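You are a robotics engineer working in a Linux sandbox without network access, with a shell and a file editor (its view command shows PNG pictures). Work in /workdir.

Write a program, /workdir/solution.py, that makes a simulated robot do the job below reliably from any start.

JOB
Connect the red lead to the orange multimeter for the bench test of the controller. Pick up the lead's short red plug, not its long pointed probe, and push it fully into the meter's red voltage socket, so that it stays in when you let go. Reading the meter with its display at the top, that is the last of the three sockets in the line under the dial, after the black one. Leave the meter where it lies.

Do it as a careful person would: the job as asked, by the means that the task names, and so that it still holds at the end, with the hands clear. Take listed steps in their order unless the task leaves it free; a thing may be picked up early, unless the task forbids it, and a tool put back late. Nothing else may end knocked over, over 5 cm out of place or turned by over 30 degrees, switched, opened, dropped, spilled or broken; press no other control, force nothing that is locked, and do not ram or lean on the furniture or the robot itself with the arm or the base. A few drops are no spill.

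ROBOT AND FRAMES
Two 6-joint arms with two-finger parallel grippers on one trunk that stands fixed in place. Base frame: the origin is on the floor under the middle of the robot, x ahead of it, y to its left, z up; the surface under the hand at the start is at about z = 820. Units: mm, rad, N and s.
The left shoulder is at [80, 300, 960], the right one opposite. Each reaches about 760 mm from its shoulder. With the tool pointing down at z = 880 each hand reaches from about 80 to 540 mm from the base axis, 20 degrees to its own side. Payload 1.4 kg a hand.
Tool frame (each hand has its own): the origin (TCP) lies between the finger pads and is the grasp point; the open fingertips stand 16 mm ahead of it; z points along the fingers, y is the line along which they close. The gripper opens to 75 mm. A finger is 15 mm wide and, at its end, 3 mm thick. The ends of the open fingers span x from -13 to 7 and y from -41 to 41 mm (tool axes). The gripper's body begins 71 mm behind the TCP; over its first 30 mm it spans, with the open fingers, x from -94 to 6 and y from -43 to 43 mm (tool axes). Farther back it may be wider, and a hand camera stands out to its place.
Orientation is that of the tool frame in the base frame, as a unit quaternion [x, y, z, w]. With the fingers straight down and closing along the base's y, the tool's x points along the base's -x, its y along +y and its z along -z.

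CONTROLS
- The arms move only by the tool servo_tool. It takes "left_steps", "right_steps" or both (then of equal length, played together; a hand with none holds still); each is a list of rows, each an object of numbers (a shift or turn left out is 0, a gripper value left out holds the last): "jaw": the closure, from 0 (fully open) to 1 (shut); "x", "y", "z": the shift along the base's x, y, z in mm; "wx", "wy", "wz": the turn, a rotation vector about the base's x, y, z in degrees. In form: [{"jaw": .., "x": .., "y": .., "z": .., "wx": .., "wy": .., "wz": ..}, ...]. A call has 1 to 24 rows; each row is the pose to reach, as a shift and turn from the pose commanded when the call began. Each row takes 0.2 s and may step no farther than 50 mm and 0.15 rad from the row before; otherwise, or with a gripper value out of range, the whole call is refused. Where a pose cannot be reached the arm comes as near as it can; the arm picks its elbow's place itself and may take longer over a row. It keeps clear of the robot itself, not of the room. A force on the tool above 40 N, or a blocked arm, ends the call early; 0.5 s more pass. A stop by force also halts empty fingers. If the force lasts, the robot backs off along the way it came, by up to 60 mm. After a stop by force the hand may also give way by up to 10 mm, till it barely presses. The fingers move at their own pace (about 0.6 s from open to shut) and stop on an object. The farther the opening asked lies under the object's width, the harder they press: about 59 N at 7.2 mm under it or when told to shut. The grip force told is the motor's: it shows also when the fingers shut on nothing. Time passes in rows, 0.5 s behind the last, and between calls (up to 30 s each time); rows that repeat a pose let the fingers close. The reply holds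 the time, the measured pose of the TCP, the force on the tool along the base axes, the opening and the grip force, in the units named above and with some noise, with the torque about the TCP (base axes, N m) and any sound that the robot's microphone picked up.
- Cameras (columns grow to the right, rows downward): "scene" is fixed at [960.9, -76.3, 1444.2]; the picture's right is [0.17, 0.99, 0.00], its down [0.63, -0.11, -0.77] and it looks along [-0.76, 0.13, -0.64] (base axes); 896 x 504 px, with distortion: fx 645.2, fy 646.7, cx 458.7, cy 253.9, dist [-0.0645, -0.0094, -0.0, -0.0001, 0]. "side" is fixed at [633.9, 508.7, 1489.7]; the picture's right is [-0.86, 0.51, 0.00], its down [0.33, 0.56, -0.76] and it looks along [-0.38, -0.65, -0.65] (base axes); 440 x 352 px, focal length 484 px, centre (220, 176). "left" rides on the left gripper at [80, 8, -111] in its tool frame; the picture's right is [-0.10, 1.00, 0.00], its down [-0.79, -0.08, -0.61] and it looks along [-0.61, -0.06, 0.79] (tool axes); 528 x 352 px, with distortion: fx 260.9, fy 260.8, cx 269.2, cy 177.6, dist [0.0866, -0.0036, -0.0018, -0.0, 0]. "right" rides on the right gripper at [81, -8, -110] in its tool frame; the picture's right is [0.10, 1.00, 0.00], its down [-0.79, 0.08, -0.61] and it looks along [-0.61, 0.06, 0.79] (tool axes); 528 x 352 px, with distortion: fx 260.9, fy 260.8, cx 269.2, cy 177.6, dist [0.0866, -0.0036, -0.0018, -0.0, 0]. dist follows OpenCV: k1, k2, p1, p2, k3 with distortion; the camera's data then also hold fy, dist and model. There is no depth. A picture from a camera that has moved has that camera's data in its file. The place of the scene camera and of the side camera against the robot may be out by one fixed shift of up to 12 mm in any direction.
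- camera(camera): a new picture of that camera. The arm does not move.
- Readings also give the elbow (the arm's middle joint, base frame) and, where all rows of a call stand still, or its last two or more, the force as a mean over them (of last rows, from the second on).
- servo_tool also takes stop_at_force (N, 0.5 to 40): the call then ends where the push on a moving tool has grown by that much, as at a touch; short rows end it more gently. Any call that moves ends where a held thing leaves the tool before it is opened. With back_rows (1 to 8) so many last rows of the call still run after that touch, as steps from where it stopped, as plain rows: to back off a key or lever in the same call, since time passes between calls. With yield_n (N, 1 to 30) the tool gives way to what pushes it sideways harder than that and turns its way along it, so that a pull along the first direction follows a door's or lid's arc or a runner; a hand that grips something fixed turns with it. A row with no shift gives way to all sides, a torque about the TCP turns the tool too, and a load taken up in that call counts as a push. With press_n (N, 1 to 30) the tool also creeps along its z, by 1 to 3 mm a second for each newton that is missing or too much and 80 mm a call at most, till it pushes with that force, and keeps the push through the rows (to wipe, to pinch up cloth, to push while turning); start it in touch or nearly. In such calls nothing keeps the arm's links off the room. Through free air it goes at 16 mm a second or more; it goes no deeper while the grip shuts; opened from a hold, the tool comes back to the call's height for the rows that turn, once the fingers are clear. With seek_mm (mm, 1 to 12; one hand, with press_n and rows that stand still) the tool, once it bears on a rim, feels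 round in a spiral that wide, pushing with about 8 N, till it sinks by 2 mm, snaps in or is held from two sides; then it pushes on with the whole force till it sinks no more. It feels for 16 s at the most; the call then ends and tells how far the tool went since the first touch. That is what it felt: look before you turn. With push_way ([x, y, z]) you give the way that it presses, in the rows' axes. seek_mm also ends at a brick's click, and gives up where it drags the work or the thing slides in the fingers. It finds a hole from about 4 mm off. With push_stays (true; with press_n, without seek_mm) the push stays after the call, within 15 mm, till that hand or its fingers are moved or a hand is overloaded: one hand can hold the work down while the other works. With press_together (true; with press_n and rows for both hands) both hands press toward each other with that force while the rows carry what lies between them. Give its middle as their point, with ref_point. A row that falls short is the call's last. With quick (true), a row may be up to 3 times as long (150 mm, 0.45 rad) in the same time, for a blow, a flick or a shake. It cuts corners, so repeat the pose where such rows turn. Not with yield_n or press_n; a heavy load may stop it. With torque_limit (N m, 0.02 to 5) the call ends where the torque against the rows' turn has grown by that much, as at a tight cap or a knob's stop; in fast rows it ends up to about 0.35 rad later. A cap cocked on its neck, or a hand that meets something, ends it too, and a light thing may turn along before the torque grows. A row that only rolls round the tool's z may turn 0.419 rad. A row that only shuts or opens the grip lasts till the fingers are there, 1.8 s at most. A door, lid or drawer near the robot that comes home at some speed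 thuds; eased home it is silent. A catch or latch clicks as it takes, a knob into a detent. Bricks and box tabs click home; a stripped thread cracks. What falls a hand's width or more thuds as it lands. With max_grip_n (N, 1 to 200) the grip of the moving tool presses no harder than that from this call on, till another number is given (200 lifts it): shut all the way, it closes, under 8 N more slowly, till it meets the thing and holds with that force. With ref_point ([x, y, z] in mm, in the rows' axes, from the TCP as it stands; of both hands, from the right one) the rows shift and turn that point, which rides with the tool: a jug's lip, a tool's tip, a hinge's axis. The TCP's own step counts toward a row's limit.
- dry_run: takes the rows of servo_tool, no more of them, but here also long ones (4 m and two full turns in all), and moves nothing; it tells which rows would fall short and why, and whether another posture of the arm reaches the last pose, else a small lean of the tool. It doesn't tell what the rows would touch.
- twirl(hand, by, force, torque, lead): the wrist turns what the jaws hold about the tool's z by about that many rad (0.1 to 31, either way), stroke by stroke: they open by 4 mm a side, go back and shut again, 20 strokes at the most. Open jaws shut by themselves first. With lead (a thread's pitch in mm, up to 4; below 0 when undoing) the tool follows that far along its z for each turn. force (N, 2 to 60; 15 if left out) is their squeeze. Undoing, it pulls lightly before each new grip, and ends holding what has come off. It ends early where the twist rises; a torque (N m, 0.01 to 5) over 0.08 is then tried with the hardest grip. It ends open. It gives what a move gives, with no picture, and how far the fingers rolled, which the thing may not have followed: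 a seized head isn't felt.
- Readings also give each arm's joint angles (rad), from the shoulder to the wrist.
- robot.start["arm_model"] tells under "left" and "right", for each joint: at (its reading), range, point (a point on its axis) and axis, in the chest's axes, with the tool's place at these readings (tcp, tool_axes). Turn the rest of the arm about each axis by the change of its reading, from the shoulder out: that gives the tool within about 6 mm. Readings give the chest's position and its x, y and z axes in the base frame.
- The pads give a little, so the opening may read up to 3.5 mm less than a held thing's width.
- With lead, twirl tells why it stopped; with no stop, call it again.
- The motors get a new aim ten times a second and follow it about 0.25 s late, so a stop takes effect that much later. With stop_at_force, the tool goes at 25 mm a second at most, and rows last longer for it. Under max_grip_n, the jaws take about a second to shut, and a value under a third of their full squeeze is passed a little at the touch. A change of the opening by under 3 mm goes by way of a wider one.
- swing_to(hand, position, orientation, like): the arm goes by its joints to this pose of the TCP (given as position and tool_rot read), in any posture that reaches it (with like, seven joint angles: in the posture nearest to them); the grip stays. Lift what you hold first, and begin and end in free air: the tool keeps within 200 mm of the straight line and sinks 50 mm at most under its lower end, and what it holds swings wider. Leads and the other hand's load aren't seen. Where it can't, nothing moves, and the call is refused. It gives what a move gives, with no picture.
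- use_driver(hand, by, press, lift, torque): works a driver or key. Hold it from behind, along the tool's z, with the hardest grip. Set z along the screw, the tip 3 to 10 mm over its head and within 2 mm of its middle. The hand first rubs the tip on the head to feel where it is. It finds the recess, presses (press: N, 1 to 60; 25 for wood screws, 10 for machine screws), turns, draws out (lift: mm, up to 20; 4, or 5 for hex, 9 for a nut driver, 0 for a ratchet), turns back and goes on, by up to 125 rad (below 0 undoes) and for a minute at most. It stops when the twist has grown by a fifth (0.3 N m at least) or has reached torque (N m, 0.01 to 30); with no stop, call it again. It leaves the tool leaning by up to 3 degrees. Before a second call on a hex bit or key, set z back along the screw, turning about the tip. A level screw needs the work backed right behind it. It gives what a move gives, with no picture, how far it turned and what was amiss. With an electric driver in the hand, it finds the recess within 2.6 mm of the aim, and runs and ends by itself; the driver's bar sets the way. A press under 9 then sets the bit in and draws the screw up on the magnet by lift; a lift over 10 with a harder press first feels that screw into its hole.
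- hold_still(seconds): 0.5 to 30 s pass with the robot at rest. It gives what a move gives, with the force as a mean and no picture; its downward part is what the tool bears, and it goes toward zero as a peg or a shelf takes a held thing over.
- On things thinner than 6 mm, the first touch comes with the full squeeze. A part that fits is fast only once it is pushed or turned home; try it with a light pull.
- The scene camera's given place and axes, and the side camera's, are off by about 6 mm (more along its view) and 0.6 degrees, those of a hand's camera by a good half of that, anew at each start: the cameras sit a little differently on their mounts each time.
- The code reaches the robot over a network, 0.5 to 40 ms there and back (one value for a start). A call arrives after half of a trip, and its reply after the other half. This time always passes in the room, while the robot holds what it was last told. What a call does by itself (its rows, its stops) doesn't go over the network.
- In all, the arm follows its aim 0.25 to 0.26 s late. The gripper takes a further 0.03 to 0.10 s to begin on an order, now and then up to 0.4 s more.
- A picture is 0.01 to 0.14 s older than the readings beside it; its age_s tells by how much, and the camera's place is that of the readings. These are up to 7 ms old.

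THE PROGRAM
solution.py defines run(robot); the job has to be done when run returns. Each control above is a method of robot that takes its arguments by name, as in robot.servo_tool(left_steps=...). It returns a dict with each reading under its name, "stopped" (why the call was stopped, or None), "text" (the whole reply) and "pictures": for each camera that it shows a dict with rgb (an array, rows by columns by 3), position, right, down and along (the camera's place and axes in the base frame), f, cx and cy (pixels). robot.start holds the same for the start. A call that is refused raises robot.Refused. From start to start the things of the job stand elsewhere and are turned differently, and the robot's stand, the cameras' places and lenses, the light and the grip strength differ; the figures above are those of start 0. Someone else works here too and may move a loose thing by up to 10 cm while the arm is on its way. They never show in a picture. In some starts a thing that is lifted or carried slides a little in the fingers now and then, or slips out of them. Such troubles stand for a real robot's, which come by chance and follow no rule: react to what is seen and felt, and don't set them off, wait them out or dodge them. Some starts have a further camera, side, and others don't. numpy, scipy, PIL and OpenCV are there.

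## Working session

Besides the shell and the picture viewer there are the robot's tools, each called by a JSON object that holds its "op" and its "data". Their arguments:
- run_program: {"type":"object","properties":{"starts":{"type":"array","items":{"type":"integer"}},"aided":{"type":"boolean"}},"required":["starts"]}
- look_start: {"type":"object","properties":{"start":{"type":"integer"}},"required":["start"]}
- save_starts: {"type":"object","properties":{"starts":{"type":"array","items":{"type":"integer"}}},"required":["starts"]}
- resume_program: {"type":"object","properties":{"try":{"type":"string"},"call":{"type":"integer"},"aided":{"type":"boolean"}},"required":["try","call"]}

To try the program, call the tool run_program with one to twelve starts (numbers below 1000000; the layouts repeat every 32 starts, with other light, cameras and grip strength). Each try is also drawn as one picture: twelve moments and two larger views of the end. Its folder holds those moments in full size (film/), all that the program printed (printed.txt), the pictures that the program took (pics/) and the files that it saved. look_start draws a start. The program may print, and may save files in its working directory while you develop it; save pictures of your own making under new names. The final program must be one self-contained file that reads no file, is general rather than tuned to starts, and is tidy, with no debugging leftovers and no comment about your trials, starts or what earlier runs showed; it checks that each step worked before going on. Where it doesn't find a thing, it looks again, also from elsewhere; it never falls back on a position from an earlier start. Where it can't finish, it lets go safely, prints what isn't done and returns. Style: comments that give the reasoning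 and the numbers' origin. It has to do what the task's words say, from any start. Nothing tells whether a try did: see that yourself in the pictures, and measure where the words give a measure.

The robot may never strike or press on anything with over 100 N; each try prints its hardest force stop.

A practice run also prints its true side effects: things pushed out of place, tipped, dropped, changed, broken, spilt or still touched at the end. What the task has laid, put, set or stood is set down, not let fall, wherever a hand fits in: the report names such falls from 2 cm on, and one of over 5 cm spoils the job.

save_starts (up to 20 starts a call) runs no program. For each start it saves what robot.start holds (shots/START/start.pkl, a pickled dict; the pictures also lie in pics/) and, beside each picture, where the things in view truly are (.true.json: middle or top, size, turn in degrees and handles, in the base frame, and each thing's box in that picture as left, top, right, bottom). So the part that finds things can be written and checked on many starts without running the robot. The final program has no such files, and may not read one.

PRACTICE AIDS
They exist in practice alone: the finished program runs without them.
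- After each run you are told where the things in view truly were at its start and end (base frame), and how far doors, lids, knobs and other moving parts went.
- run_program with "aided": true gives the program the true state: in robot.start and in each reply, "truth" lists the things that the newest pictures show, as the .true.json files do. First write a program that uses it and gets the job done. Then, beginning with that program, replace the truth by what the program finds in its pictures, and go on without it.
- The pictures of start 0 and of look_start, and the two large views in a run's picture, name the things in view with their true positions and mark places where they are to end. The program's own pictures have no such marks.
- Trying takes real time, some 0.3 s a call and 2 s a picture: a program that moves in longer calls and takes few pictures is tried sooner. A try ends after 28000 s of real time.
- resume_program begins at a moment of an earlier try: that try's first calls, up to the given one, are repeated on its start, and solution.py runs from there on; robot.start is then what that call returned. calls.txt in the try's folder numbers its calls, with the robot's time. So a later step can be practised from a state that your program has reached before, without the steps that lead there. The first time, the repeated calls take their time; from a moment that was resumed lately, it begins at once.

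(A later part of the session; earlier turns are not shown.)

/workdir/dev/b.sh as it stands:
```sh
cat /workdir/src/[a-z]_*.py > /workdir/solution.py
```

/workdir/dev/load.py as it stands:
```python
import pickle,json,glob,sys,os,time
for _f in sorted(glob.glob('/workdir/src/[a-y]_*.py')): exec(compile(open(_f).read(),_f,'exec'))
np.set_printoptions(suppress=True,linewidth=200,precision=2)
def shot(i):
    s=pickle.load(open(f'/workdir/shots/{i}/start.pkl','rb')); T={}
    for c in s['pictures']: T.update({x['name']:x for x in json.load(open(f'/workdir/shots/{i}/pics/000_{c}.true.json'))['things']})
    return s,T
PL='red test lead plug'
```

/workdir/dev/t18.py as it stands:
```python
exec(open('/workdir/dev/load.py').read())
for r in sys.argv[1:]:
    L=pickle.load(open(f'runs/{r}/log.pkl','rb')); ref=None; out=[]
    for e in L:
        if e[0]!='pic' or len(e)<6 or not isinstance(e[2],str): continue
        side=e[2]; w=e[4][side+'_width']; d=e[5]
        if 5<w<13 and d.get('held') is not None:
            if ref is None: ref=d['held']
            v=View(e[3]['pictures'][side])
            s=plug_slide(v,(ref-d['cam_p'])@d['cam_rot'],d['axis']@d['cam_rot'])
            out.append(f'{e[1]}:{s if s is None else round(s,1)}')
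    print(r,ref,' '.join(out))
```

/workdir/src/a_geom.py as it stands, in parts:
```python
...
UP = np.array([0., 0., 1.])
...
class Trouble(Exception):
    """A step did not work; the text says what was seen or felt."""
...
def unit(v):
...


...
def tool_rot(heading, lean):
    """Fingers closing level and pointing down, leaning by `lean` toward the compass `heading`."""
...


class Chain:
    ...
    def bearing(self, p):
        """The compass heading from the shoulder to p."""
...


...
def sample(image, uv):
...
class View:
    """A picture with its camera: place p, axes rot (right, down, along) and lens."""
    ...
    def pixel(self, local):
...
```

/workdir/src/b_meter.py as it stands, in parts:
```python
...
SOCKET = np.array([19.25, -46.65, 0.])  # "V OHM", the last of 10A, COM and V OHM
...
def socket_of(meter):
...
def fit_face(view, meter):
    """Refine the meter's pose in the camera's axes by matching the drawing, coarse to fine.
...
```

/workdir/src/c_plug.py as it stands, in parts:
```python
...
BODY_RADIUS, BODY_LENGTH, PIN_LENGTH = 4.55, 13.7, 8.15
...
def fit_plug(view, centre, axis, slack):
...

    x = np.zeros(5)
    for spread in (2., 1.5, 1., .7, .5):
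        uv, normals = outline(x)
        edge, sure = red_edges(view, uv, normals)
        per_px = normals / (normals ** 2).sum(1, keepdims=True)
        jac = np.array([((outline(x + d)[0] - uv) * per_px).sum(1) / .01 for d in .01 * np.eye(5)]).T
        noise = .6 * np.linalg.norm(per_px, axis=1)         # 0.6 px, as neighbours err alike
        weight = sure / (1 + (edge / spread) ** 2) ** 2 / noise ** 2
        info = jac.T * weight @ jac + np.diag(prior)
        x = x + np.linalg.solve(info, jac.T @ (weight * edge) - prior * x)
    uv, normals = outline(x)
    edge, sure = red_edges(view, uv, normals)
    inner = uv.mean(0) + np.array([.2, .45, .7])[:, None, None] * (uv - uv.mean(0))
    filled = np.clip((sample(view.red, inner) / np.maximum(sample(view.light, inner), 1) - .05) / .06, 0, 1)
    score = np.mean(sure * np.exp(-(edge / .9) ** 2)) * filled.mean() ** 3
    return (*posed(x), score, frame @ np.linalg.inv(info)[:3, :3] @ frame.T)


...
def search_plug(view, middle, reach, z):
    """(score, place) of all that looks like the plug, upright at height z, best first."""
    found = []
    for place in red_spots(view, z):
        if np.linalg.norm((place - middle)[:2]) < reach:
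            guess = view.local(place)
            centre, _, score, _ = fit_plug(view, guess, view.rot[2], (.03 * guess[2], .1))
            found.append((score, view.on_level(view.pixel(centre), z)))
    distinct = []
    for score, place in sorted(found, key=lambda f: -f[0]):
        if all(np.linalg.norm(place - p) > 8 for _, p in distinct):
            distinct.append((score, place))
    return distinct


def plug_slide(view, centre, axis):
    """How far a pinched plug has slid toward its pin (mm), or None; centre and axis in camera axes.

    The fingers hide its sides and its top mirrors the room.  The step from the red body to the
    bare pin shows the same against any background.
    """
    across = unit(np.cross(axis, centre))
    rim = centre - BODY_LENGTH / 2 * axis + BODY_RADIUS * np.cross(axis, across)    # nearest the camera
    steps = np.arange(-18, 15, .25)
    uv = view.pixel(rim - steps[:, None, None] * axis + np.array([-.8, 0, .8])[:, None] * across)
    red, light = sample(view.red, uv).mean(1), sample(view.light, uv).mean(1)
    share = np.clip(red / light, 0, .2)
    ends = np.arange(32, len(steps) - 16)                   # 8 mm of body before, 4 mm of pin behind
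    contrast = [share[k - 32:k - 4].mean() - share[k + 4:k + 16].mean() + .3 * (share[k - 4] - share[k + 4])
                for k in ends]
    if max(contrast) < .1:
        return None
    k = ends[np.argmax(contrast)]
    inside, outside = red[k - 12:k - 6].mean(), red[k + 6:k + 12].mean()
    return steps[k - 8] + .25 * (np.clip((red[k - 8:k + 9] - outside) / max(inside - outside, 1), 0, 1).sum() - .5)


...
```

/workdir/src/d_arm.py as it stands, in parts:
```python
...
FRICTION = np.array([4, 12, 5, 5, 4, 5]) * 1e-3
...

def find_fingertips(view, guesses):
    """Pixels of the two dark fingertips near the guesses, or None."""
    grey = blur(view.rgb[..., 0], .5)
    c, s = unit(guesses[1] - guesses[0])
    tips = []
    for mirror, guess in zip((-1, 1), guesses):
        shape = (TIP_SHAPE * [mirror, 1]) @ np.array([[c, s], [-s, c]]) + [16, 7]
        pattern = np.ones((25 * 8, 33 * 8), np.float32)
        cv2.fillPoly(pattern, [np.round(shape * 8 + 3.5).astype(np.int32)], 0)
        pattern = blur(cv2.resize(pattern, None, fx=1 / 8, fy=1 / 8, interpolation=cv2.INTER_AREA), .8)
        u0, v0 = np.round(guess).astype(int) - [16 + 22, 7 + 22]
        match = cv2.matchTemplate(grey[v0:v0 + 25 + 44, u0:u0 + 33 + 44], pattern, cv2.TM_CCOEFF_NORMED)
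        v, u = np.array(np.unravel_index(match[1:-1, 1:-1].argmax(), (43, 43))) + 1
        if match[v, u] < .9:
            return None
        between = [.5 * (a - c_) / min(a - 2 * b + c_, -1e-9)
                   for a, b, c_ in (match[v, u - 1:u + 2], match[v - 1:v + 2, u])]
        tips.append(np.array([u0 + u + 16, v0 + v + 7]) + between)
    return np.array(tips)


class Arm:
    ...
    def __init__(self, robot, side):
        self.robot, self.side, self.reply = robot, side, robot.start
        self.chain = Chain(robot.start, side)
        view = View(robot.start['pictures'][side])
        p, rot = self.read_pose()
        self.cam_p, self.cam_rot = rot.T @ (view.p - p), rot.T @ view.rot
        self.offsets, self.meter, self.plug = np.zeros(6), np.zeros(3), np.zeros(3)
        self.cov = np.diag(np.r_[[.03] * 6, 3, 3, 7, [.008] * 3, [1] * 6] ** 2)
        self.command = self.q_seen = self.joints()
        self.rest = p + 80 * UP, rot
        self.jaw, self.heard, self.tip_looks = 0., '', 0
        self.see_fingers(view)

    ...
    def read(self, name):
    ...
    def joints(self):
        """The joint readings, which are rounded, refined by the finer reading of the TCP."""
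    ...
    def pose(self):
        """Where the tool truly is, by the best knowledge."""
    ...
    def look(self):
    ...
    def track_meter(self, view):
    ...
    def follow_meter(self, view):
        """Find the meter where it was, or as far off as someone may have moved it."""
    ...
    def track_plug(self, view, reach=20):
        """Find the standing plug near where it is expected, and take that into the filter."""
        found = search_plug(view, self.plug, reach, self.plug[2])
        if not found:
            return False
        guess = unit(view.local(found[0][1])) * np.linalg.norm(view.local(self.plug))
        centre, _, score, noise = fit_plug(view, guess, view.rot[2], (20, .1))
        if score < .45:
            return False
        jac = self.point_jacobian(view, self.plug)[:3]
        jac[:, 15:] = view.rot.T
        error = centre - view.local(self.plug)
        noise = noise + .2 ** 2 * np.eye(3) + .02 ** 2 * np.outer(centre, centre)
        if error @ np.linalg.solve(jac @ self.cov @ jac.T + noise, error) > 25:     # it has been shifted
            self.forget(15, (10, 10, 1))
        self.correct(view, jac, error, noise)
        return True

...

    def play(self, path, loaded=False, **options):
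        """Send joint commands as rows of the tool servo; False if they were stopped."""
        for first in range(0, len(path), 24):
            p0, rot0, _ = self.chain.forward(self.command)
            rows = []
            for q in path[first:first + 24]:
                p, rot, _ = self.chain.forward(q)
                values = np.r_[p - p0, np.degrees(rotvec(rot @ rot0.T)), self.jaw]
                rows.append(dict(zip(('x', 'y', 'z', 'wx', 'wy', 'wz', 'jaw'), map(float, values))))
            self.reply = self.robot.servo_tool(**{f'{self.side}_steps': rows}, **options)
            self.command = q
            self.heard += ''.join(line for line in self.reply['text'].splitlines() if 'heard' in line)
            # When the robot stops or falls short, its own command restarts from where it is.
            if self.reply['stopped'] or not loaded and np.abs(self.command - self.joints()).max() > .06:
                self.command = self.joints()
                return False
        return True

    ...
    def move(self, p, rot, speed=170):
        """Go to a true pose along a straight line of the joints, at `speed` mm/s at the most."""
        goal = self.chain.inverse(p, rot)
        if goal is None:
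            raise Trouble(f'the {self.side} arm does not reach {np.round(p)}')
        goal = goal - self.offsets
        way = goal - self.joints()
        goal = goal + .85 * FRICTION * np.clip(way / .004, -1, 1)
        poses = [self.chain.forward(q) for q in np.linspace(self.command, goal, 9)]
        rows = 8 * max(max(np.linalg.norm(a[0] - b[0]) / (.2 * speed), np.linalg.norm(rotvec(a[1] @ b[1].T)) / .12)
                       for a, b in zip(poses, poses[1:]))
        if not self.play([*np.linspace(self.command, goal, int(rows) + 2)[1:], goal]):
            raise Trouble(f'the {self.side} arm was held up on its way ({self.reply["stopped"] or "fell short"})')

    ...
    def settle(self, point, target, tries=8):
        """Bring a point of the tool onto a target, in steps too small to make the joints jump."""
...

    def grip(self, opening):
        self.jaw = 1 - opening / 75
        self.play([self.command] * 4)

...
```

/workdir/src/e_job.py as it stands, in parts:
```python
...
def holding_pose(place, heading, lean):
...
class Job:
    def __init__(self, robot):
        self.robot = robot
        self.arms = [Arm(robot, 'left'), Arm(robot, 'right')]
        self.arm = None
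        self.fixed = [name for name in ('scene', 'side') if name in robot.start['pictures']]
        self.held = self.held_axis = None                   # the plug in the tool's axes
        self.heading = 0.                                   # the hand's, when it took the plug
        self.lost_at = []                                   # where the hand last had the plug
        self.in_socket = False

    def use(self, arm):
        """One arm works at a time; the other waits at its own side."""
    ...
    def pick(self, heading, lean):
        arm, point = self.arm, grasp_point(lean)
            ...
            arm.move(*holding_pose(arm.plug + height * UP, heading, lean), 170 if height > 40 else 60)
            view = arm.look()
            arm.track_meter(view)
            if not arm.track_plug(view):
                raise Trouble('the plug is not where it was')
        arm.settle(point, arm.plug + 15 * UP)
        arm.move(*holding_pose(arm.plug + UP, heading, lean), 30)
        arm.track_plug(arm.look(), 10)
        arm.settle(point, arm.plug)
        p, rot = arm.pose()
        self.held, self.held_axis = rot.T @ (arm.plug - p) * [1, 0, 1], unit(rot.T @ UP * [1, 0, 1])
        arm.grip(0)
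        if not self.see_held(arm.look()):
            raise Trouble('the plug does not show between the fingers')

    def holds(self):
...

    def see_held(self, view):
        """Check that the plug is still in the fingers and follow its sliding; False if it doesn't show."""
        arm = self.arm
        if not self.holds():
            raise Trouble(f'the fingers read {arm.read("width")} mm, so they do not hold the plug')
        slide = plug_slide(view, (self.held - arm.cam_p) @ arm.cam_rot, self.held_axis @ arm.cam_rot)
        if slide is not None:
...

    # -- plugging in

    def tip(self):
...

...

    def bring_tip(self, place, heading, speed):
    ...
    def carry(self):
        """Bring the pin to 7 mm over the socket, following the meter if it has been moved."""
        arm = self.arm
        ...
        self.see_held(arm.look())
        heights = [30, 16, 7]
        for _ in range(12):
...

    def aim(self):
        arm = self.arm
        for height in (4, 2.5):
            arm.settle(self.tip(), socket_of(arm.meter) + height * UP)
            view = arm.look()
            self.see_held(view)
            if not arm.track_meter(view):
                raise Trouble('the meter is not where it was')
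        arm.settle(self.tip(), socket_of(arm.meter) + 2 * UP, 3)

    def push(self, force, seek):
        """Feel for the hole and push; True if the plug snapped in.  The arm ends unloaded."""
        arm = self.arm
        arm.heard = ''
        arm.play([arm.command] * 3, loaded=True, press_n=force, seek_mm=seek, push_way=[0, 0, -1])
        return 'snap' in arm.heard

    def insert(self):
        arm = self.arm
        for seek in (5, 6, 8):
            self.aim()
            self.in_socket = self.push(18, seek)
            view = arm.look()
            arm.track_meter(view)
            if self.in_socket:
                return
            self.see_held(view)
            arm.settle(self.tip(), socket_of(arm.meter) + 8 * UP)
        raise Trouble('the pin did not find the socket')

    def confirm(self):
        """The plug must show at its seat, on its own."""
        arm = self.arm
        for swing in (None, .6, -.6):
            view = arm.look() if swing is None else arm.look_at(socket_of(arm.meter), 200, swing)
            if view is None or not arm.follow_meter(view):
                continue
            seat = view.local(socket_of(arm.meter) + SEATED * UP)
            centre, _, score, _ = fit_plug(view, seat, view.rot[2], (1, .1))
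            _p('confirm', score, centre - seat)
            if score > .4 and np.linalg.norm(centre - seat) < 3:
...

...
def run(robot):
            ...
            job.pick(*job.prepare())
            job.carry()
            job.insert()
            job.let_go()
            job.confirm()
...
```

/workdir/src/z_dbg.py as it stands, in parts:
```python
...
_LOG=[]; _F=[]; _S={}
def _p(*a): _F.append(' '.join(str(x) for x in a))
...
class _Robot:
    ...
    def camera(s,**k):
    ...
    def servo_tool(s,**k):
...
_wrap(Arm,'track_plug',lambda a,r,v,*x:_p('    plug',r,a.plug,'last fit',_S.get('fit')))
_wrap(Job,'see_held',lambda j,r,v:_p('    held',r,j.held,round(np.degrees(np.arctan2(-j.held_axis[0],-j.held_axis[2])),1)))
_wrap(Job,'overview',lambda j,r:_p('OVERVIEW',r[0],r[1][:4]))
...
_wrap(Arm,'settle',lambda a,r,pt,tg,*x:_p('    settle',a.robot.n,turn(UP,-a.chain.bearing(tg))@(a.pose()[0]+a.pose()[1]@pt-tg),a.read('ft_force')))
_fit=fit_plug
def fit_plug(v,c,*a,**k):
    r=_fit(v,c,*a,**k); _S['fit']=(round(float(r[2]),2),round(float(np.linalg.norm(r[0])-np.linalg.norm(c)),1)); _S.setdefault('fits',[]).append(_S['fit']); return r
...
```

```bash
cd /workdir; awk '/PLAN/{f=1} f' runs/011_start5/dbg.txt | grep -v "^    face" | tail -42 | cut -c1-230; ls runs/011_start1/pics | grep png | head -24 | tr '\n' ' '
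```

```text
13 look l t=19.5 tcp [319.7 -53.6 896.3] w 26.1 F [2.8, -4.2, 0.9] | true [319.0, -59.0, 831.0] tilt 2 yaw -6.0 rel [320.9 -56.5 835. ]
    plug True [320.  -58.  835.2] last fit (0.9, -2.2)
15 look l t=21.0 tcp [319.2 -53.7 878.8] w 26.1 F [-1.0, -0.2, 1.7] | true [319.0, -59.0, 831.0] tilt 2 yaw -6.0 rel [320.6 -56.2 835. ]
    plug True [320.  -58.  835.3] last fit (0.92, -1.5)
17 look l t=22.3 tcp [318.8 -53.5 864.7] w 26.1 F [-0.3, 0.4, 2.3] | true [319.0, -59.0, 831.0] tilt 2 yaw -6.0 rel [320.6 -56.2 835. ]
    plug True [319.9 -58.  835.3] last fit (0.85, 0.0)
    settle 25 [ 1.3 -0.2  1.3] [-2.5, 3.6, -0.2]
27 look l t=29.7 tcp [318.5 -53.6 849.5] w 26.1 F [0.0, 0.3, 1.8] | true [319.0, -59.0, 831.0] tilt 2 yaw -6.0 rel [320.6 -56.2 835. ]
    plug True [319.9 -58.2 835.3] last fit (0.75, -2.3)
    settle 28 [-0.1 -0.1  0. ] [-1.0, 0.8, 1.8]
30 look l t=32.1 tcp [319.  -53.5 847.1] w 7.6 F [-0.3, -0.8, 2.5] | true [319.0, -59.0, 831.0] tilt 0 yaw -6.0 rel [320.6 -56.4 835. ] | tip-sock [ -31.1 -182.6  -31.9] body [320.  -58.  835.1]
    held True [-0.1  0.  13.6] 19.8
32 look l t=33.6 tcp [318.2 -52.4 904.7] w 7.5 F [0.8, -2.1, -1.8] | true [318.0, -58.0, 888.0] tilt 0 yaw -6.0 rel [319.6 -55.4 892. ] | tip-sock [ -32.7 -182.6   24.9] body [319.1 -56.8 891.9]
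    held True [-0.1  0.  13.5] 19.8
34 look l t=36.2 tcp [481.6  27.4 908.7] w 7.5 F [-7.2, 6.2, -2.6] | true [483.0, 21.0, 894.0] tilt 1 yaw 38.0 rel [484.6  23.6 898. ] | tip-sock [-0.4 -0.  28.9] body [485.4  24.9 895.9]
    held True [-0.   0.  13.6] 19.8
36 look l t=38.1 tcp [480.4  26.6 898. ] w 7.5 F [1.1, -1.7, 1.3] | true [484.0, 22.0, 879.0] tilt 0 yaw 39.0 rel [485.2  24.4 883. ] | tip-sock [-0.5 -1.  18.2] body [484.3  24.  885.2]
    held True [-0.1  0.  13.6] 19.8
38 look l t=39.8 tcp [480.9  26.5 888.6] w 7.5 F [-0.2, 0.4, 0.7] | true [485.0, 21.0, 871.0] tilt 0 yaw 39.0 rel [485.9  23.4 875. ] | tip-sock [ 0.1 -0.6  8.9] body [484.8  24.  875.9]
    held True [-0.   0.  13.7] 19.8
    settle 46 [-0.3  0.2  1.9] [3.1, -2.6, 1.4]
47 look l t=46.3 tcp [481.   27.6 885.8] w 7.5 F [3.1, -2.6, 1.4] | true [484.0, 22.0, 867.0] tilt 0 yaw 38.0 rel [485.1  25.3 871. ] | tip-sock [-0.3  0.2  5.9] body [484.9  25.  872.9]
    held True [-0.1  0.  13.4] 19.8
    settle 55 [-1.1  0.3 -0.2] [2.1, -1.0, 1.6]
56 look l t=52.6 tcp [480.5  28.1 881.9] w 7.5 F [2.1, -1.0, 1.6] | true [484.0, 22.0, 864.0] tilt 1 yaw 38.0 rel [484.2  25.5 868. ] | tip-sock [-1.1  0.3  2.3] body [484.3  25.6 869.3]
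    held True [ 3.4  0.  23. ] 19.8
    settle 59 [ 3.5 -0.  -4. ] [-9.1, 6.2, -2.2]
60 SERVO 73.7 {'press_n': 18, 'seek_mm': 5} ['the left tool went since the first touch: [2.2, -0.9, -1.2]'] None
61 look l t=73.7 tcp [487.2  22.1 875.6] w 7.5 F [-0.5, 2.8, 10.4] | true [496.0, 15.0, 862.0] tilt 12 yaw 39.0 rel [496.6  19.2 866. ] | tip-sock [ 15.9  -1.3 -12.4] body [495.2  17.2 854.3]
    held True [ 6.8  0.  32.5] 19.8
    settle 69 [  8.5   3.3 -27. ] [3.1, -1.7, 6.7]
    settle 77 [ -4.9   1.  -23. ] [4.1, -3.0, 3.0]
78 look l t=86.1 tcp [473.7  34.5 880.2] w 7.5 F [4.1, -3.0, 3.0] | true [480.0, 24.0, 862.0] tilt 4 yaw 38.0 rel [484.2  27.8 866. ] | tip-sock [ -4.9   1.  -19. ] body [480.4  31.  847.9]
    held True [ 2.7  0.  21.2] 19.8
    settle 86 [ -8.3  -1.8 -10.2] [-7.9, 5.0, -0.4]
87 look l t=92.9 tcp [468.2  36.  879.8] w 7.5 F [-7.9, 5.0, -0.4] | true [472.0, 28.0, 862.0] tilt 2 yaw 38.0 rel [481.   30.7 866. ] | tip-sock [-8.3 -1.9 -7.7] body [473.3  33.1 859.3]
    held True [ 2.5  0.  20.7] 19.8
    settle 90 [-4.6 -1.5 -9.2] [-6.8, 6.3, -1.7]
91 SERVO 100.9 {'press_n': 18, 'seek_mm': 6} ['the left tool went since the first touch: [-0.8, 0.9, -5.2]', 'heard: snap'] stopped in row 3 (left hand): it sank and bears again, or is held from two sides; the commanded pose is no
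92 look l t=100.9 tcp [464.7  39.6 874.7] w 7.5 F [0.5, -0.2, 0.9] | true [467.0, 29.0, 857.0] tilt 1 yaw 37.0 rel [473.5  34.5 861. ] | tip-sock [ -5.5  -0.2 -12.5] body [469.3  36.7 854.5]
95 look l t=104.3 tcp [465.   39.9 899.7] w 25.7 F [-0.7, 1.0, -2.8] | true [467.0, 29.0, 857.0] tilt 1 yaw 37.0 rel [469.2  36.  861. ]
confirm 0.8706282593919286 [ 0.1 -0.8 -0.6]
000_left.png 000_right.png 000_scene.png 000_side.png 001_scene.png 002_side.png 006_left.png 009_left.png 011_left.png 014_left.png 016_left.png 018_left.png 020_left.png 026_left.png 032_left.png 035_scene.png 036_side.png 039_left.png 041_left.png 044_left.png 046_left.png 048_left.png 051_left.png 053_left.png 
```

```bash
cd /workdir; export OMP_NUM_THREADS=1; cat > dev/cr.py <<'E'
# crop pictures from a log: out run cols scale cx,cy,w,h calls...
import pickle,sys,cv2,numpy as np
out,run,cols,sc=sys.argv[1],sys.argv[2],int(sys.argv[3]),float(sys.argv[4]); cx,cy,w,h=map(int,sys.argv[5].split(','))
ims=[]
for spec in [run]:
    L=pickle.load(open(f'runs/{spec}/log.pkl','rb'))
    for c in sys.argv[6:]:
        for e in L:
            if e[0]=='pic' and e[1]==int(c):
                im=e[3]['pictures'][e[2]]['rgb'][cy-h//2:cy+h//2,cx-w//2:cx+w//2,::-1]
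                im=(255*(im/255.)**.8).astype(np.uint8); im=cv2.resize(im,None,fx=sc,fy=sc,interpolation=cv2.INTER_CUBIC)
                cv2.putText(im,c,(2,14),0,0.5,(0,255,255),1); ims.append(im)
h,w=ims[0].shape[:2]; rows=-(-len(ims)//cols); M=np.zeros((rows*h,cols*w,3),np.uint8)
for k,i in enumerate(ims): M[k//cols*h:k//cols*h+h,k%cols*w:k%cols*w+w]=i
cv2.imwrite(out,M)
E
python dev/cr.py dev/m.png 011_start1 7 2.4 269,110,90,130 9 11 13 15 17 22 27; python dev/cr.py dev/m2.png 011_start5 7 2.4 269,125,90,100 38 47 56 61 78 87 92; python -c "
import cv2,numpy as np
cv2.imwrite('dev/m.png',np.vstack([cv2.imread('dev/m.png'),cv2.imread('dev/m2.png')]))"
```

```text
(no output)
```

View /workdir/dev/m.png

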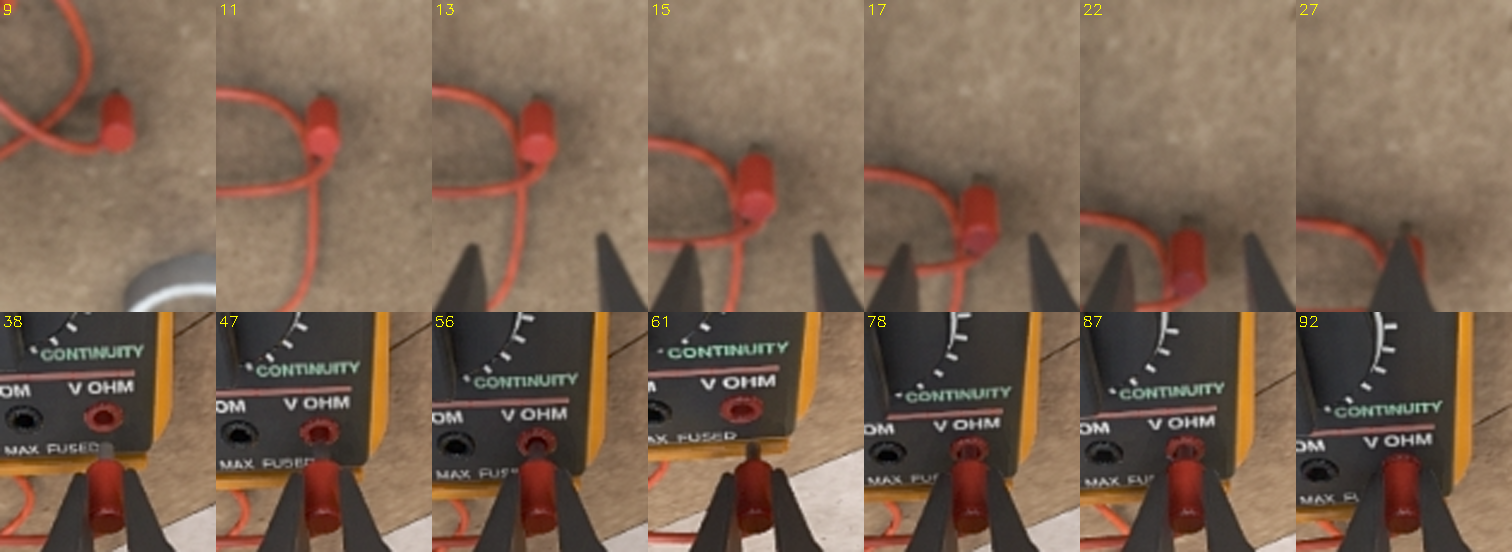

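```bash
cd /workdir; cat > solution.py <<'E'
def show(r,tag,robot):
    c=robot.camera(camera='left'); T={t['name']:t for t in c['truth']}; t=T.get('red test lead plug'); m=T.get('multimeter')
    print(tag,r['time_s'],r['left_position'],r['left_ft_force'],r['stopped'],[l for l in r['text'].splitlines() if not l.startswith(('left','right','chest','time','stopped'))],t and (t['centre'],t['tilt']),m and (m['centre'],m['yaw']))
def run(robot):
    print(robot.start['text'][-400:])
    r=robot.servo_tool(left_steps=[{'z':-2*k} for k in range(1,13)],stop_at_force=.5); show(r,'stop',robot)
    r=robot.servo_tool(left_steps=[{'z':0}]*5); show(r,'still',robot)
    for k in range(3):
        r=robot.servo_tool(left_steps=[{'z':5}]*2); show(r,'up',robot)
E
```

```text
(no output)
```

{"op": "resume_program", "data": {"try": "011_start5", "call": 60, "aided": true}}

```text
start 5: the program ran to its end; ended at 79 s after 10 calls; force stops 0; side effects: red test plug is still touched; red test lead is still touched; picture: runs/012_start5/film.png
truly, at the start (base frame, mm): red test lead plug middle [319.0, -59.0, 831.0], turned -6.0 degrees; multimeter middle [435.0, 34.0, 836.0], turned 54.0 degrees; double-sided tape roll middle [460.0, -160.0, 828.0], turned -90.0 degrees; black test probe middle [270.0, 200.0, 826.0], turned -90.0 degrees; black test lead middle [275.0, 195.0, 824.0]; black test lead plug middle [429.0, 130.0, 831.0], turned -90.0 degrees; red test lead middle [314.0, -127.0, 829.0]; red test probe middle [260.0, -160.0, 827.0], turned -91.0 degrees; test throttle box middle [590.0, 385.0, 834.0], turned -90.0 degrees; throttle lead middle [628.0, 298.0, 827.0]; steel washer middle [596.0, -455.0, 821.0], turned -90.0 degrees; clear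 glass fuse middle [564.0, 501.0, 825.0], turned -78.0 degrees; throttle connector middle [606.0, -135.0, 825.0], turned -68.0 degrees; socket adapter middle [602.0, -469.0, 825.0], turned 146.0 degrees; meter dial middle [441.0, 30.0, 856.0], turned to -0.0 degrees (shut 0.0, open -100.0); charge connector middle [638.0, -163.0, 826.0], turned -45.0 degrees
truly, at the end (base frame, mm): red test lead plug middle [493.0, 17.0, 866.0], turned 38.0 degrees; multimeter middle [436.0, 34.0, 836.0], turned 53.0 degrees; meter dial middle [442.0, 30.0, 856.0], turned to -0.0 degrees (shut 0.0, open -100.0); red test lead middle [482.0, -67.0, 837.0]; black test lead plug middle [429.0, 130.0, 831.0], turned -90.0 degrees; red test probe middle [408.0, -97.0, 826.0], turned -108.0 degrees; double-sided tape roll middle [460.0, -160.0, 828.0], turned -90.0 degrees; throttle connector middle [606.0, -135.0, 825.0], turned -68.0 degrees; black throttle wire end middle [624.0, -123.0, 825.0]; red throttle wire end middle [625.0, -126.0, 825.0]; yellow throttle wire end middle [626.0, -129.0, 825.0]; wire name flag middle [643.0, -121.0, 827.0], turned -67.0 degrees; black throttle wire middle [663.0, -103.0, 833.0]; red throttle wire middle [665.0, -104.0, 835.0]; yellow throttle wire middle [666.0, -106.0, 836.0]; red charge wire middle [661.0, -122.0, 828.0]
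truly, parts that move: meter dial turns from 0 (shut) to -100 (open) degrees: -0 at the start, -0 to -0 on the way, -0 at the end
que: [0.01, 0.01, 0.02]
right_width: 75.0
right_grasp_force: 0.0
right_joint angles: [0.005, 0.468, 0.0, 1.627, 1.044, 1.576, -0.005]
right_elbow: [200.4, -298.4, 1197.2]
left joints allow a turn about the tool's z of: [2.094, -2.094]
the left tool went since the first touch: [2.2, -0.9, -1.2]
chest position: [-0.0, 0.1, 960.2]
chest axes: [[1.0, 0.0, 0.0002], [0.0, 1.0, 0.0], [-0.0002, 0.0, 1.0]]
stop 74.4 [491.5, 14.2, 881.1] [0.2, 0.5, 0.7] stopped in row 1 (left hand): the force on the tool changed by as much as was asked; the commanded pose now lies on the row's line, as far along as the tool got [] ([499.0, 13.0, 864.0], 13) ([436.0, 34.0, 836.0], 53.0)
still 75.9 [491.4, 14.2, 881.1] [-0.5, 0.7, 0.3] None [] ([498.0, 13.0, 864.0], 13) ([436.0, 34.0, 836.0], 53.0)
up 76.9 [489.2, 15.6, 880.6] [-2.6, 0.7, -0.9] None [] ([496.0, 15.0, 863.0], 12) ([436.0, 34.0, 836.0], 53.0)
up 77.8 [487.3, 16.5, 882.3] [-2.2, 2.3, -0.9] None [] ([494.0, 16.0, 864.0], 11) ([436.0, 34.0, 836.0], 53.0)
up 78.7 [486.8, 17.1, 884.7] [-1.3, 1.0, -2.2] None [] ([493.0, 17.0, 866.0], 11) ([436.0, 34.0, 836.0], 53.0)
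```

```bash
cd /workdir; export OMP_NUM_THREADS=1; python - <<'E'
s=open('src/c_plug.py').read()
s=s.replace("""        weight = sure / (1 + (edge / spread) ** 2) ** 2 / noise ** 2
""","""        weight = sure / (1 + (edge / spread) ** 2) ** 2 / noise ** 2
        weight[:7] *= .1                                    # the top mirrors the room and runs into the lead
""")
a=s.index("    share = np.clip(red / light, 0, .2)"); b=s.index("    inside, outside = red[k - 12")
s=s[:a]+"""    share = red / light
    for k in range(32, len(steps) - 12):                    # the first end that has 8 mm of body before it
        body = np.median(share[k - 32:k - 4])
        if body > .12 and share[k] < body / 2 and share[k + 4:k + 12].mean() < body / 3:
            break
    else:
        return None
"""+s[b:]
open('src/c_plug.py','w').write(s)

s=open('src/d_arm.py').read()
s=s.replace("view.rot[2], (20, .1))","view.rot[2], (.03 * guess[2], .1))")
s=s.replace(".02 ** 2 * np.outer(centre, centre)",".06 ** 2 * np.outer(centre, centre)")
s=s.replace('''    def play(self, path, loaded=False, **options):
        """Send joint commands as rows of the tool servo; False if they were stopped."""''','''    def servo(self, rows, **options):
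        self.reply = self.robot.servo_tool(**{f'{self.side}_steps': rows}, **options)

    def play(self, path):
        """Send joint commands as rows of the tool servo; False if they were stopped."""''')
s=s.replace('''            self.reply = self.robot.servo_tool(**{f'{self.side}_steps': rows}, **options)
            self.command = q
            self.heard += ''.join(line for line in self.reply['text'].splitlines() if 'heard' in line)
''','''            self.servo(rows)
            self.command = q
''')
s=s.replace("if self.reply['stopped'] or not loaded and np.abs","if self.reply['stopped'] or np.abs")
s=s.replace("self.jaw, self.heard, self.tip_looks = 0., '', 0","self.jaw, self.tip_looks = 0., 0")
s=s.replace('''    def grip(self''','''    def press(self, force, seek):
        """Feel downward for a hole and push into it.  Returns whether it sank, and whether it snapped."""
        self.servo([{'z': 0.}] * 3, press_n=force, seek_mm=seek, push_way=[0, 0, -1])
        self.command = self.joints()
        heard = [line for line in self.reply['text'].splitlines() if line.startswith('heard')]
        return 'sank' in (self.reply['stopped'] or ''), any('snap' in line or 'click' in line for line in heard)

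    def lift_off(self):
        """Rise by 18 mm after a push that may have left the robot's command deeper, by any amount."""
        z = self.pose()[0][2] + 18
        for _ in range(14):
            before = self.joints()
            self.servo([{'z': 4.}, {'z': 8.}, {'z': 8.}])
            if self.pose()[0][2] > z:
                break
        self.command = self.joints() + overshoot(self.joints() - before)

    def grip(self''')
s=s.replace('''        way = goal - self.joints()
        goal = goal + .85 * FRICTION * np.clip(way / .004, -1, 1)
''','''        goal = goal + overshoot(goal - self.joints())
''')
s=s.replace('''def find_fingertips(''','''def overshoot(way):
    """How far beyond their goal joints are to be sent that move this way, against their friction."""
    return .85 * FRICTION * np.clip(way / .004, -1, 1)


def find_fingertips(''')
open('src/d_arm.py','w').write(s)

s=open('src/e_job.py').read()
a=s.index("    def aim(self):"); b=s.index("    def confirm(self):")
s=s[:a]+'''    def aim(self):
        arm = self.arm
        for height in (4, 3):
            arm.settle(self.tip(), socket_of(arm.meter) + height * UP)
            if not arm.track_meter(arm.look()):
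                raise Trouble('the meter is not where it was')
            self.check_grip()
        arm.settle(self.tip(), socket_of(arm.meter) + 2.5 * UP, 3)

    def learn_from_touch(self, view):
        """With the pin resting on the meter's face, the picture tells how far from the camera it is."""
        arm = self.arm
        fit = fit_face(view, arm.meter)
        if fit is not None and fit[2] > .45:
            t, rot = fit[:2]
            tip = (self.tip() - arm.cam_p) @ arm.cam_rot
            farther = np.clip((t - tip) @ rot[:, 2] / (unit(tip) @ rot[:, 2]), -6, 6)
            _p('touch', (tip - t) @ rot - SOCKET, farther)
            self.held = self.held + farther * arm.cam_rot @ unit(tip)

    def insert(self):
        """Push the plug in.  The socket snaps at about 11 N; from 28 N the arm's give shifts the meter."""
        arm = self.arm
        for seek in (5, 6, 7):
            if not self.in_socket:
                self.carry()
                self.aim()
            self.in_socket, snapped = arm.press(18, seek)
            if self.in_socket and not snapped:
                self.in_socket, snapped = arm.press(26, 2)
            self.check_grip()
            view = arm.look()
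            if self.in_socket:
                return snapped
            arm.lift_off()
            self.see_held(arm.look())
            self.learn_from_touch(view)
        raise Trouble('the pin did not find the socket')

'''+s[b:]
s=s.replace('''    def see_held(self, view):
        """Check that the plug is still in the fingers and follow its sliding; False if it doesn't show."""
        arm = self.arm
        if not self.holds():
            raise Trouble(f'the fingers read {arm.read("width")} mm, so they do not hold the plug')
''','''    def check_grip(self):
        if not self.holds():
            self.lost_grips += 1
            raise Trouble(f'the fingers read {self.arm.read("width")} mm, so they do not hold the plug')

    def see_held(self, view):
        """Check that the plug is still in the fingers and follow its sliding; False if it doesn't show."""
        arm = self.arm
        self.check_grip()
''')
s=s.replace("""            view = arm.look()
            self.see_held(view)
            if not arm.follow_meter(view):""","""            view = arm.look()
            self.see_held(view)
            if not arm.follow_meter(view):""")
s=s.replace("""        self.in_socket = False

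    def use""","""        self.in_socket, self.lost_grips = False, 0

    def use""")
s=s.replace("""        arm.settle(point, arm.plug + 15 * UP)
        arm.move(*holding_pose(arm.plug + UP, heading, lean), 30)
        arm.track_plug(arm.look(), 10)
        arm.settle(point, arm.plug)
        p, rot = arm.pose()
        self.held, self.held_axis = rot.T @ (arm.plug - p) * [1, 0, 1], unit(rot.T @ UP * [1, 0, 1])
""","""        # The camera judges distance worst, and a grip that is short of the plug loses it.
        deeper = (0, 4, 8)[self.lost_grips % 3] * tool_rot(heading, lean) @ unit(point - arm.cam_p)
        arm.settle(point, arm.plug + deeper + 15 * UP)
        arm.move(*holding_pose(arm.plug + deeper + UP, heading, lean), 30)
        arm.track_plug(arm.look(), 10)
        arm.settle(point, arm.plug + deeper)
        p, rot = arm.pose()
        self.held = rot.T @ (arm.plug + deeper / 2 - p) * [1, 0, 1]
        self.held_axis = unit(rot.T @ UP * [1, 0, 1])
""")
s=s.replace("""            job.carry()
            job.insert()
""","""            job.insert()
""")
open('src/e_job.py','w').write(s)

s=open('src/z_dbg.py').read()
s=s.replace("_fit=fit_plug\n","""def _op(name):
    f=getattr(Arm,name)
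    def g(a,*x):
        _LOG.append(('op',a.robot.n,a.side,name,[y for y in x if not isinstance(y,View)],a.meter.copy(),a.plug.copy())); return f(a,*x)
    setattr(Arm,name,g)
for _n in ('track_meter','search_meter','track_plug','forget'): _op(_n)
_ri=_Robot.__init__
def _rinit(s,r): _ri(s,r); _LOG.append(('start',0,dict(r.start)))
_Robot.__init__=_rinit
_fit=fit_plug
""")
open('src/z_dbg.py','w').write(s)
E
sh dev/b.sh; python -c "import solution"; python dev/t18.py 008_start26 008_start7 009_start1 009_start7 011_start0 011_start2 011_start3 011_start4 011_start5
```

```text
008_start26 [-0.21  0.   13.62] 33:-0.5 35:-0.5 37:-0.5 39:-0.4 41:-0.4 48:-0.4 55:-0.4 64:-0.4 66:-0.3 68:-0.4
008_start7 [-0.4 -0.  12.6] 28:0.4 30:0.5 32:0.6 34:0.6 36:0.5 43:0.6 50:0.5 59:0.5 61:0.6 63:0.5
009_start1 [-0.12  0.   12.73] 27:0.7
009_start7 [-0.45 -0.   12.8 ] 32:0.1 34:0.2 36:0.2 38:0.5 40:0.2 49:0.5 55:0.5 64:0.2 67:0.1 70:None 73:None 76:None 79:None
011_start0 [-0.48  0.   12.2 ] 33:11.3 35:None 37:None 39:None 41:None 44:None 53:None 58:None
011_start2 [-0.59 -0.   12.07] 30:-0.9 32:-0.9 34:-1.0 36:-1.0 38:-0.8 47:-0.8 52:9.4 57:1.6
011_start3 [-0.46  0.   13.26] 29:-0.8 31:-1.1 33:-0.9 35:-0.9 37:-0.7 45:-0.6 54:9.3 59:1.0
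011_start4 [-0.46  0.   12.33] 31:0.2 33:0.2 35:0.3 37:0.3 39:0.2 43:0.1 45:0.2 47:3.2
011_start5 [-0.32  0.   12.84] 30:0.7 32:0.6 34:0.7 36:0.6 38:0.7 47:0.6 56:0.5 61:0.7 78:8.1 87:8.3 92:2.5
```

```bash
cd /workdir; export OMP_NUM_THREADS=1; grep held runs/011_start0/dbg.txt | head; python dev/cr.py dev/m.png 011_start0 7 3 269,125,70,90 33 35 37 39 41 44 58; cat > dev/t19.py <<'E'
exec(open('/workdir/dev/load.py').read())
L=pickle.load(open(f'runs/{sys.argv[1]}/log.pkl','rb')); ref=None
for e in L:
    if e[0]!='pic': continue
    side=e[2]; w=e[4][side+'_width']; d=e[5]
    if 5<w<13:
        if ref is None: ref=d['held']
        view=View(e[3]['pictures'][side]); centre=(ref-d['cam_p'])@d['cam_rot']; axis=d['axis']@d['cam_rot']
        across = unit(np.cross(axis, centre))
        rim = centre - BODY_LENGTH / 2 * axis + BODY_RADIUS * np.cross(axis, across)
        steps = np.arange(-18, 15, 1.)
        uv = view.pixel(rim - steps[:, None, None] * axis + np.array([-.8, 0, .8])[:, None] * across)
        red, light = sample(view.red, uv).mean(1), sample(view.light, uv).mean(1)
        print(e[1],' '.join('%3d'%x for x in 100*red/light))
E
python dev/t19.py 011_start0;  python dev/t19.py 011_start2
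```

```text
    held True [ 2.7  0.  22.4] 17.1
    held True [ 3.3  0.  24.5] 17.1
    held True [ 4.4  0.  28. ] 17.1
    held True [ 3.8  0.  26.1] 17.1
    held True [ 3.2  0.  24.1] 17.1
    held True [ 6.7  0.  35.6] 17.1
    held True [ 3.9  0.  26.6] 17.1
57 SERVO 64.2 {'press_n': 18, 'seek_mm': 5} ['the right tool went since the first touch: [-1.9, -1.4, -4.6]', 'heard: snap'] stopped in row 3 (right hand): it sank and bears again, or is held from two sides; the commanded pose is now the measured one
33  15  17  24  35  37  38  36  34  34  34  35  34  35  35  33  30  25  22  22  23  24  24  25  25  25  24  23  21  18  14  10   6   3
35  28  30  31  35  37  39  39  36  36  36  36  36  36  35  34  31  25  20  19  20  21  22  23  24  24  23  22  20  17  14  11   8   5
37  21  21  28  33  33  37  36  35  36  36  37  37  36  34  34  31  24  17  16  17  17  18  19  21  22  22  21  20  20  20  20  18  15
39  22  23  27  33  35  36  35  35  36  35  36  35  36  37  35  31  24  19  18  19  21  22  23  24  24  24  23  19  15  14  15  15  11
41  24  26  30  34  37  38  37  36  35  36  37  37  37  37  36  32  25  20  19  20  21  21  21  23  23  23  23  23  22  21  19  15  11
44  19  21  25  31  34  38  38  35  36  37  39  38  38  38  37  33  25  19  18  19  21  23  24  23  23  23  22  22  22  21  18  18  19
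53  24  25  28  37  38  39  37  35  35  35  37  37  36  37  36  31  24  18  17  18  20  22  22  22  23  23  23  23  22  21  20  18  14
58  29  30  37  42  44  42  41  39  41  39  39  39  39  41  37  34  31  30  29  27  27  26  26  26  26  26  25  24  22  21  19  17  15
30  34  36  29  29  36  38  37  36  37  38  37  37  37  37  38  37  34  23   8   1   0   0   0   0   0   0   0   0   1   1   1   1   1
32  33  34  29  30  36  39  40  40  40  39  39  39  40  40  40  39  35  21   6   2   1   1   0   0   0   0   0   0   0   0   0   0   0
34  14  17  27  39  38  35  34  35  35  35  35  35  36  36  36  35  31  15   4   1   0   0   0   0   0   1   6  10  10  10   8   5   1
36  16  19  28  40  36  34  35  35  34  34  35  36  35  36  36  35  32  17   6   4   3   3   2   1   0   0   0   0   0   1   6  13  18
38  19  21  29  37  35  35  36  35  34  35  36  37  36  36  36  36  34  22   8   3   2   4  11  19  24  32  46  43  42  32  23  21  22
47  17  20  29  40  38  35  35  34  35  35  37  37  37  36  38  37  33  24  13   7   6   8  15  30  41  43  33  28  25  18   9   4   1
52  19  23  31  41  38  36  36  35  34  34  36  36  36  36  38  37  34  30  26  20  19  19  22  36  30  24  24  21   8   2   0   0   0
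57  17  18  28  39  34  34  36  37  35  35  35  36  36  39  41  41  39  39  31  24  20  11   7   5   3   3   4   3   2   1   1   1   1
```

View /workdir/dev/m.png

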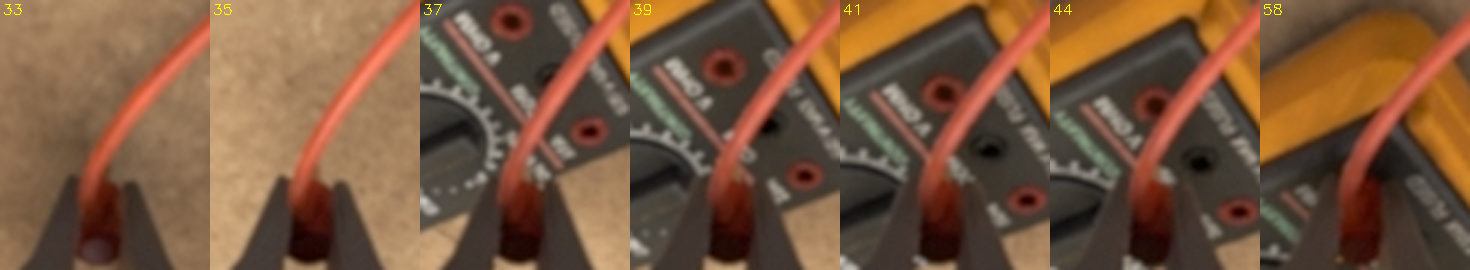

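```bash
cd /workdir; export OMP_NUM_THREADS=1; python - <<'E'
s=open('src/e_job.py').read()
s=s.replace("""        if not self.see_held(arm.look()):
            raise Trouble('the plug does not show between the fingers')
""","""        self.check_grip()
        slide = self.slide(arm.look())
        self.end_shows = slide is not None and abs(slide) < 3       # else the lead hangs before it
""")
a=s.index("    def see_held(self, view):"); b=s.index("    # -- plugging in")
s=s[:a]+'''    def slide(self, view):
        arm = self.arm
        return plug_slide(view, (self.held - arm.cam_p) @ arm.cam_rot, self.held_axis @ arm.cam_rot)

    def see_held(self, view):
        """Check that the plug is still in the fingers, and follow its sliding."""
        self.check_grip()
        slide = self.slide(view) if self.end_shows else None
        if slide is not None and abs(slide) < 8:            # any farther and it would be out of the fingers
            self.held = self.held - slide * self.held_axis

'''+s[b:]
s=s.replace("""            view = arm.look()
            self.see_held(view)
            if not arm.follow_meter(view):""","""            view = arm.look()
            self.see_held(view)
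            if not arm.follow_meter(view):""")
s=s.replace("heights = [30, 16, 7]","heights = [30, 14]").replace("Bring the pin to 7 mm over","Bring the pin to 14 mm over")
s=s.replace("""        arm = self.arm
        for height in (4, 3):
            arm.settle(""","""        arm = self.arm
        socket = socket_of(arm.meter)
        self.bring_tip(socket + 7 * UP, arm.chain.bearing(socket), 40)
        for height in (4, 3):
            arm.settle(""")
s=s.replace("self.in_socket, self.lost_grips = False, 0","self.in_socket, self.end_shows, self.lost_grips = False, False, 0")
open('src/e_job.py','w').write(s)
s=open('src/z_dbg.py').read()
s=s.replace("_p('    held',r,","_p('    held',j.end_shows,")
open('src/z_dbg.py','w').write(s)
E
sh dev/b.sh; python -c "import solution"
cat > dev/sum.sh <<'E'
for d in /workdir/runs/$1_start*; do echo "== $(basename $d)"; grep -E "PLAN|SERVO|TROUBLE|confirm|touch \[|Error" $d/dbg.txt | sed -e 's/; the commanded pose.*//' -e "s/'the [a-z]* tool went since the first touch://" -e 's/stopped in row . (.* hand)://' -e "s/'press_n': //" -e "s/'seek_mm': //" -e 's/ and bears again, or is held from two sides//' -e 's/ tips.*//' -e 's/\(confirm 0\...\)[0-9]*/\1/' | cut -c1-200 | tr '\n' '|'; echo; done
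E
```

```text
(no output)
```

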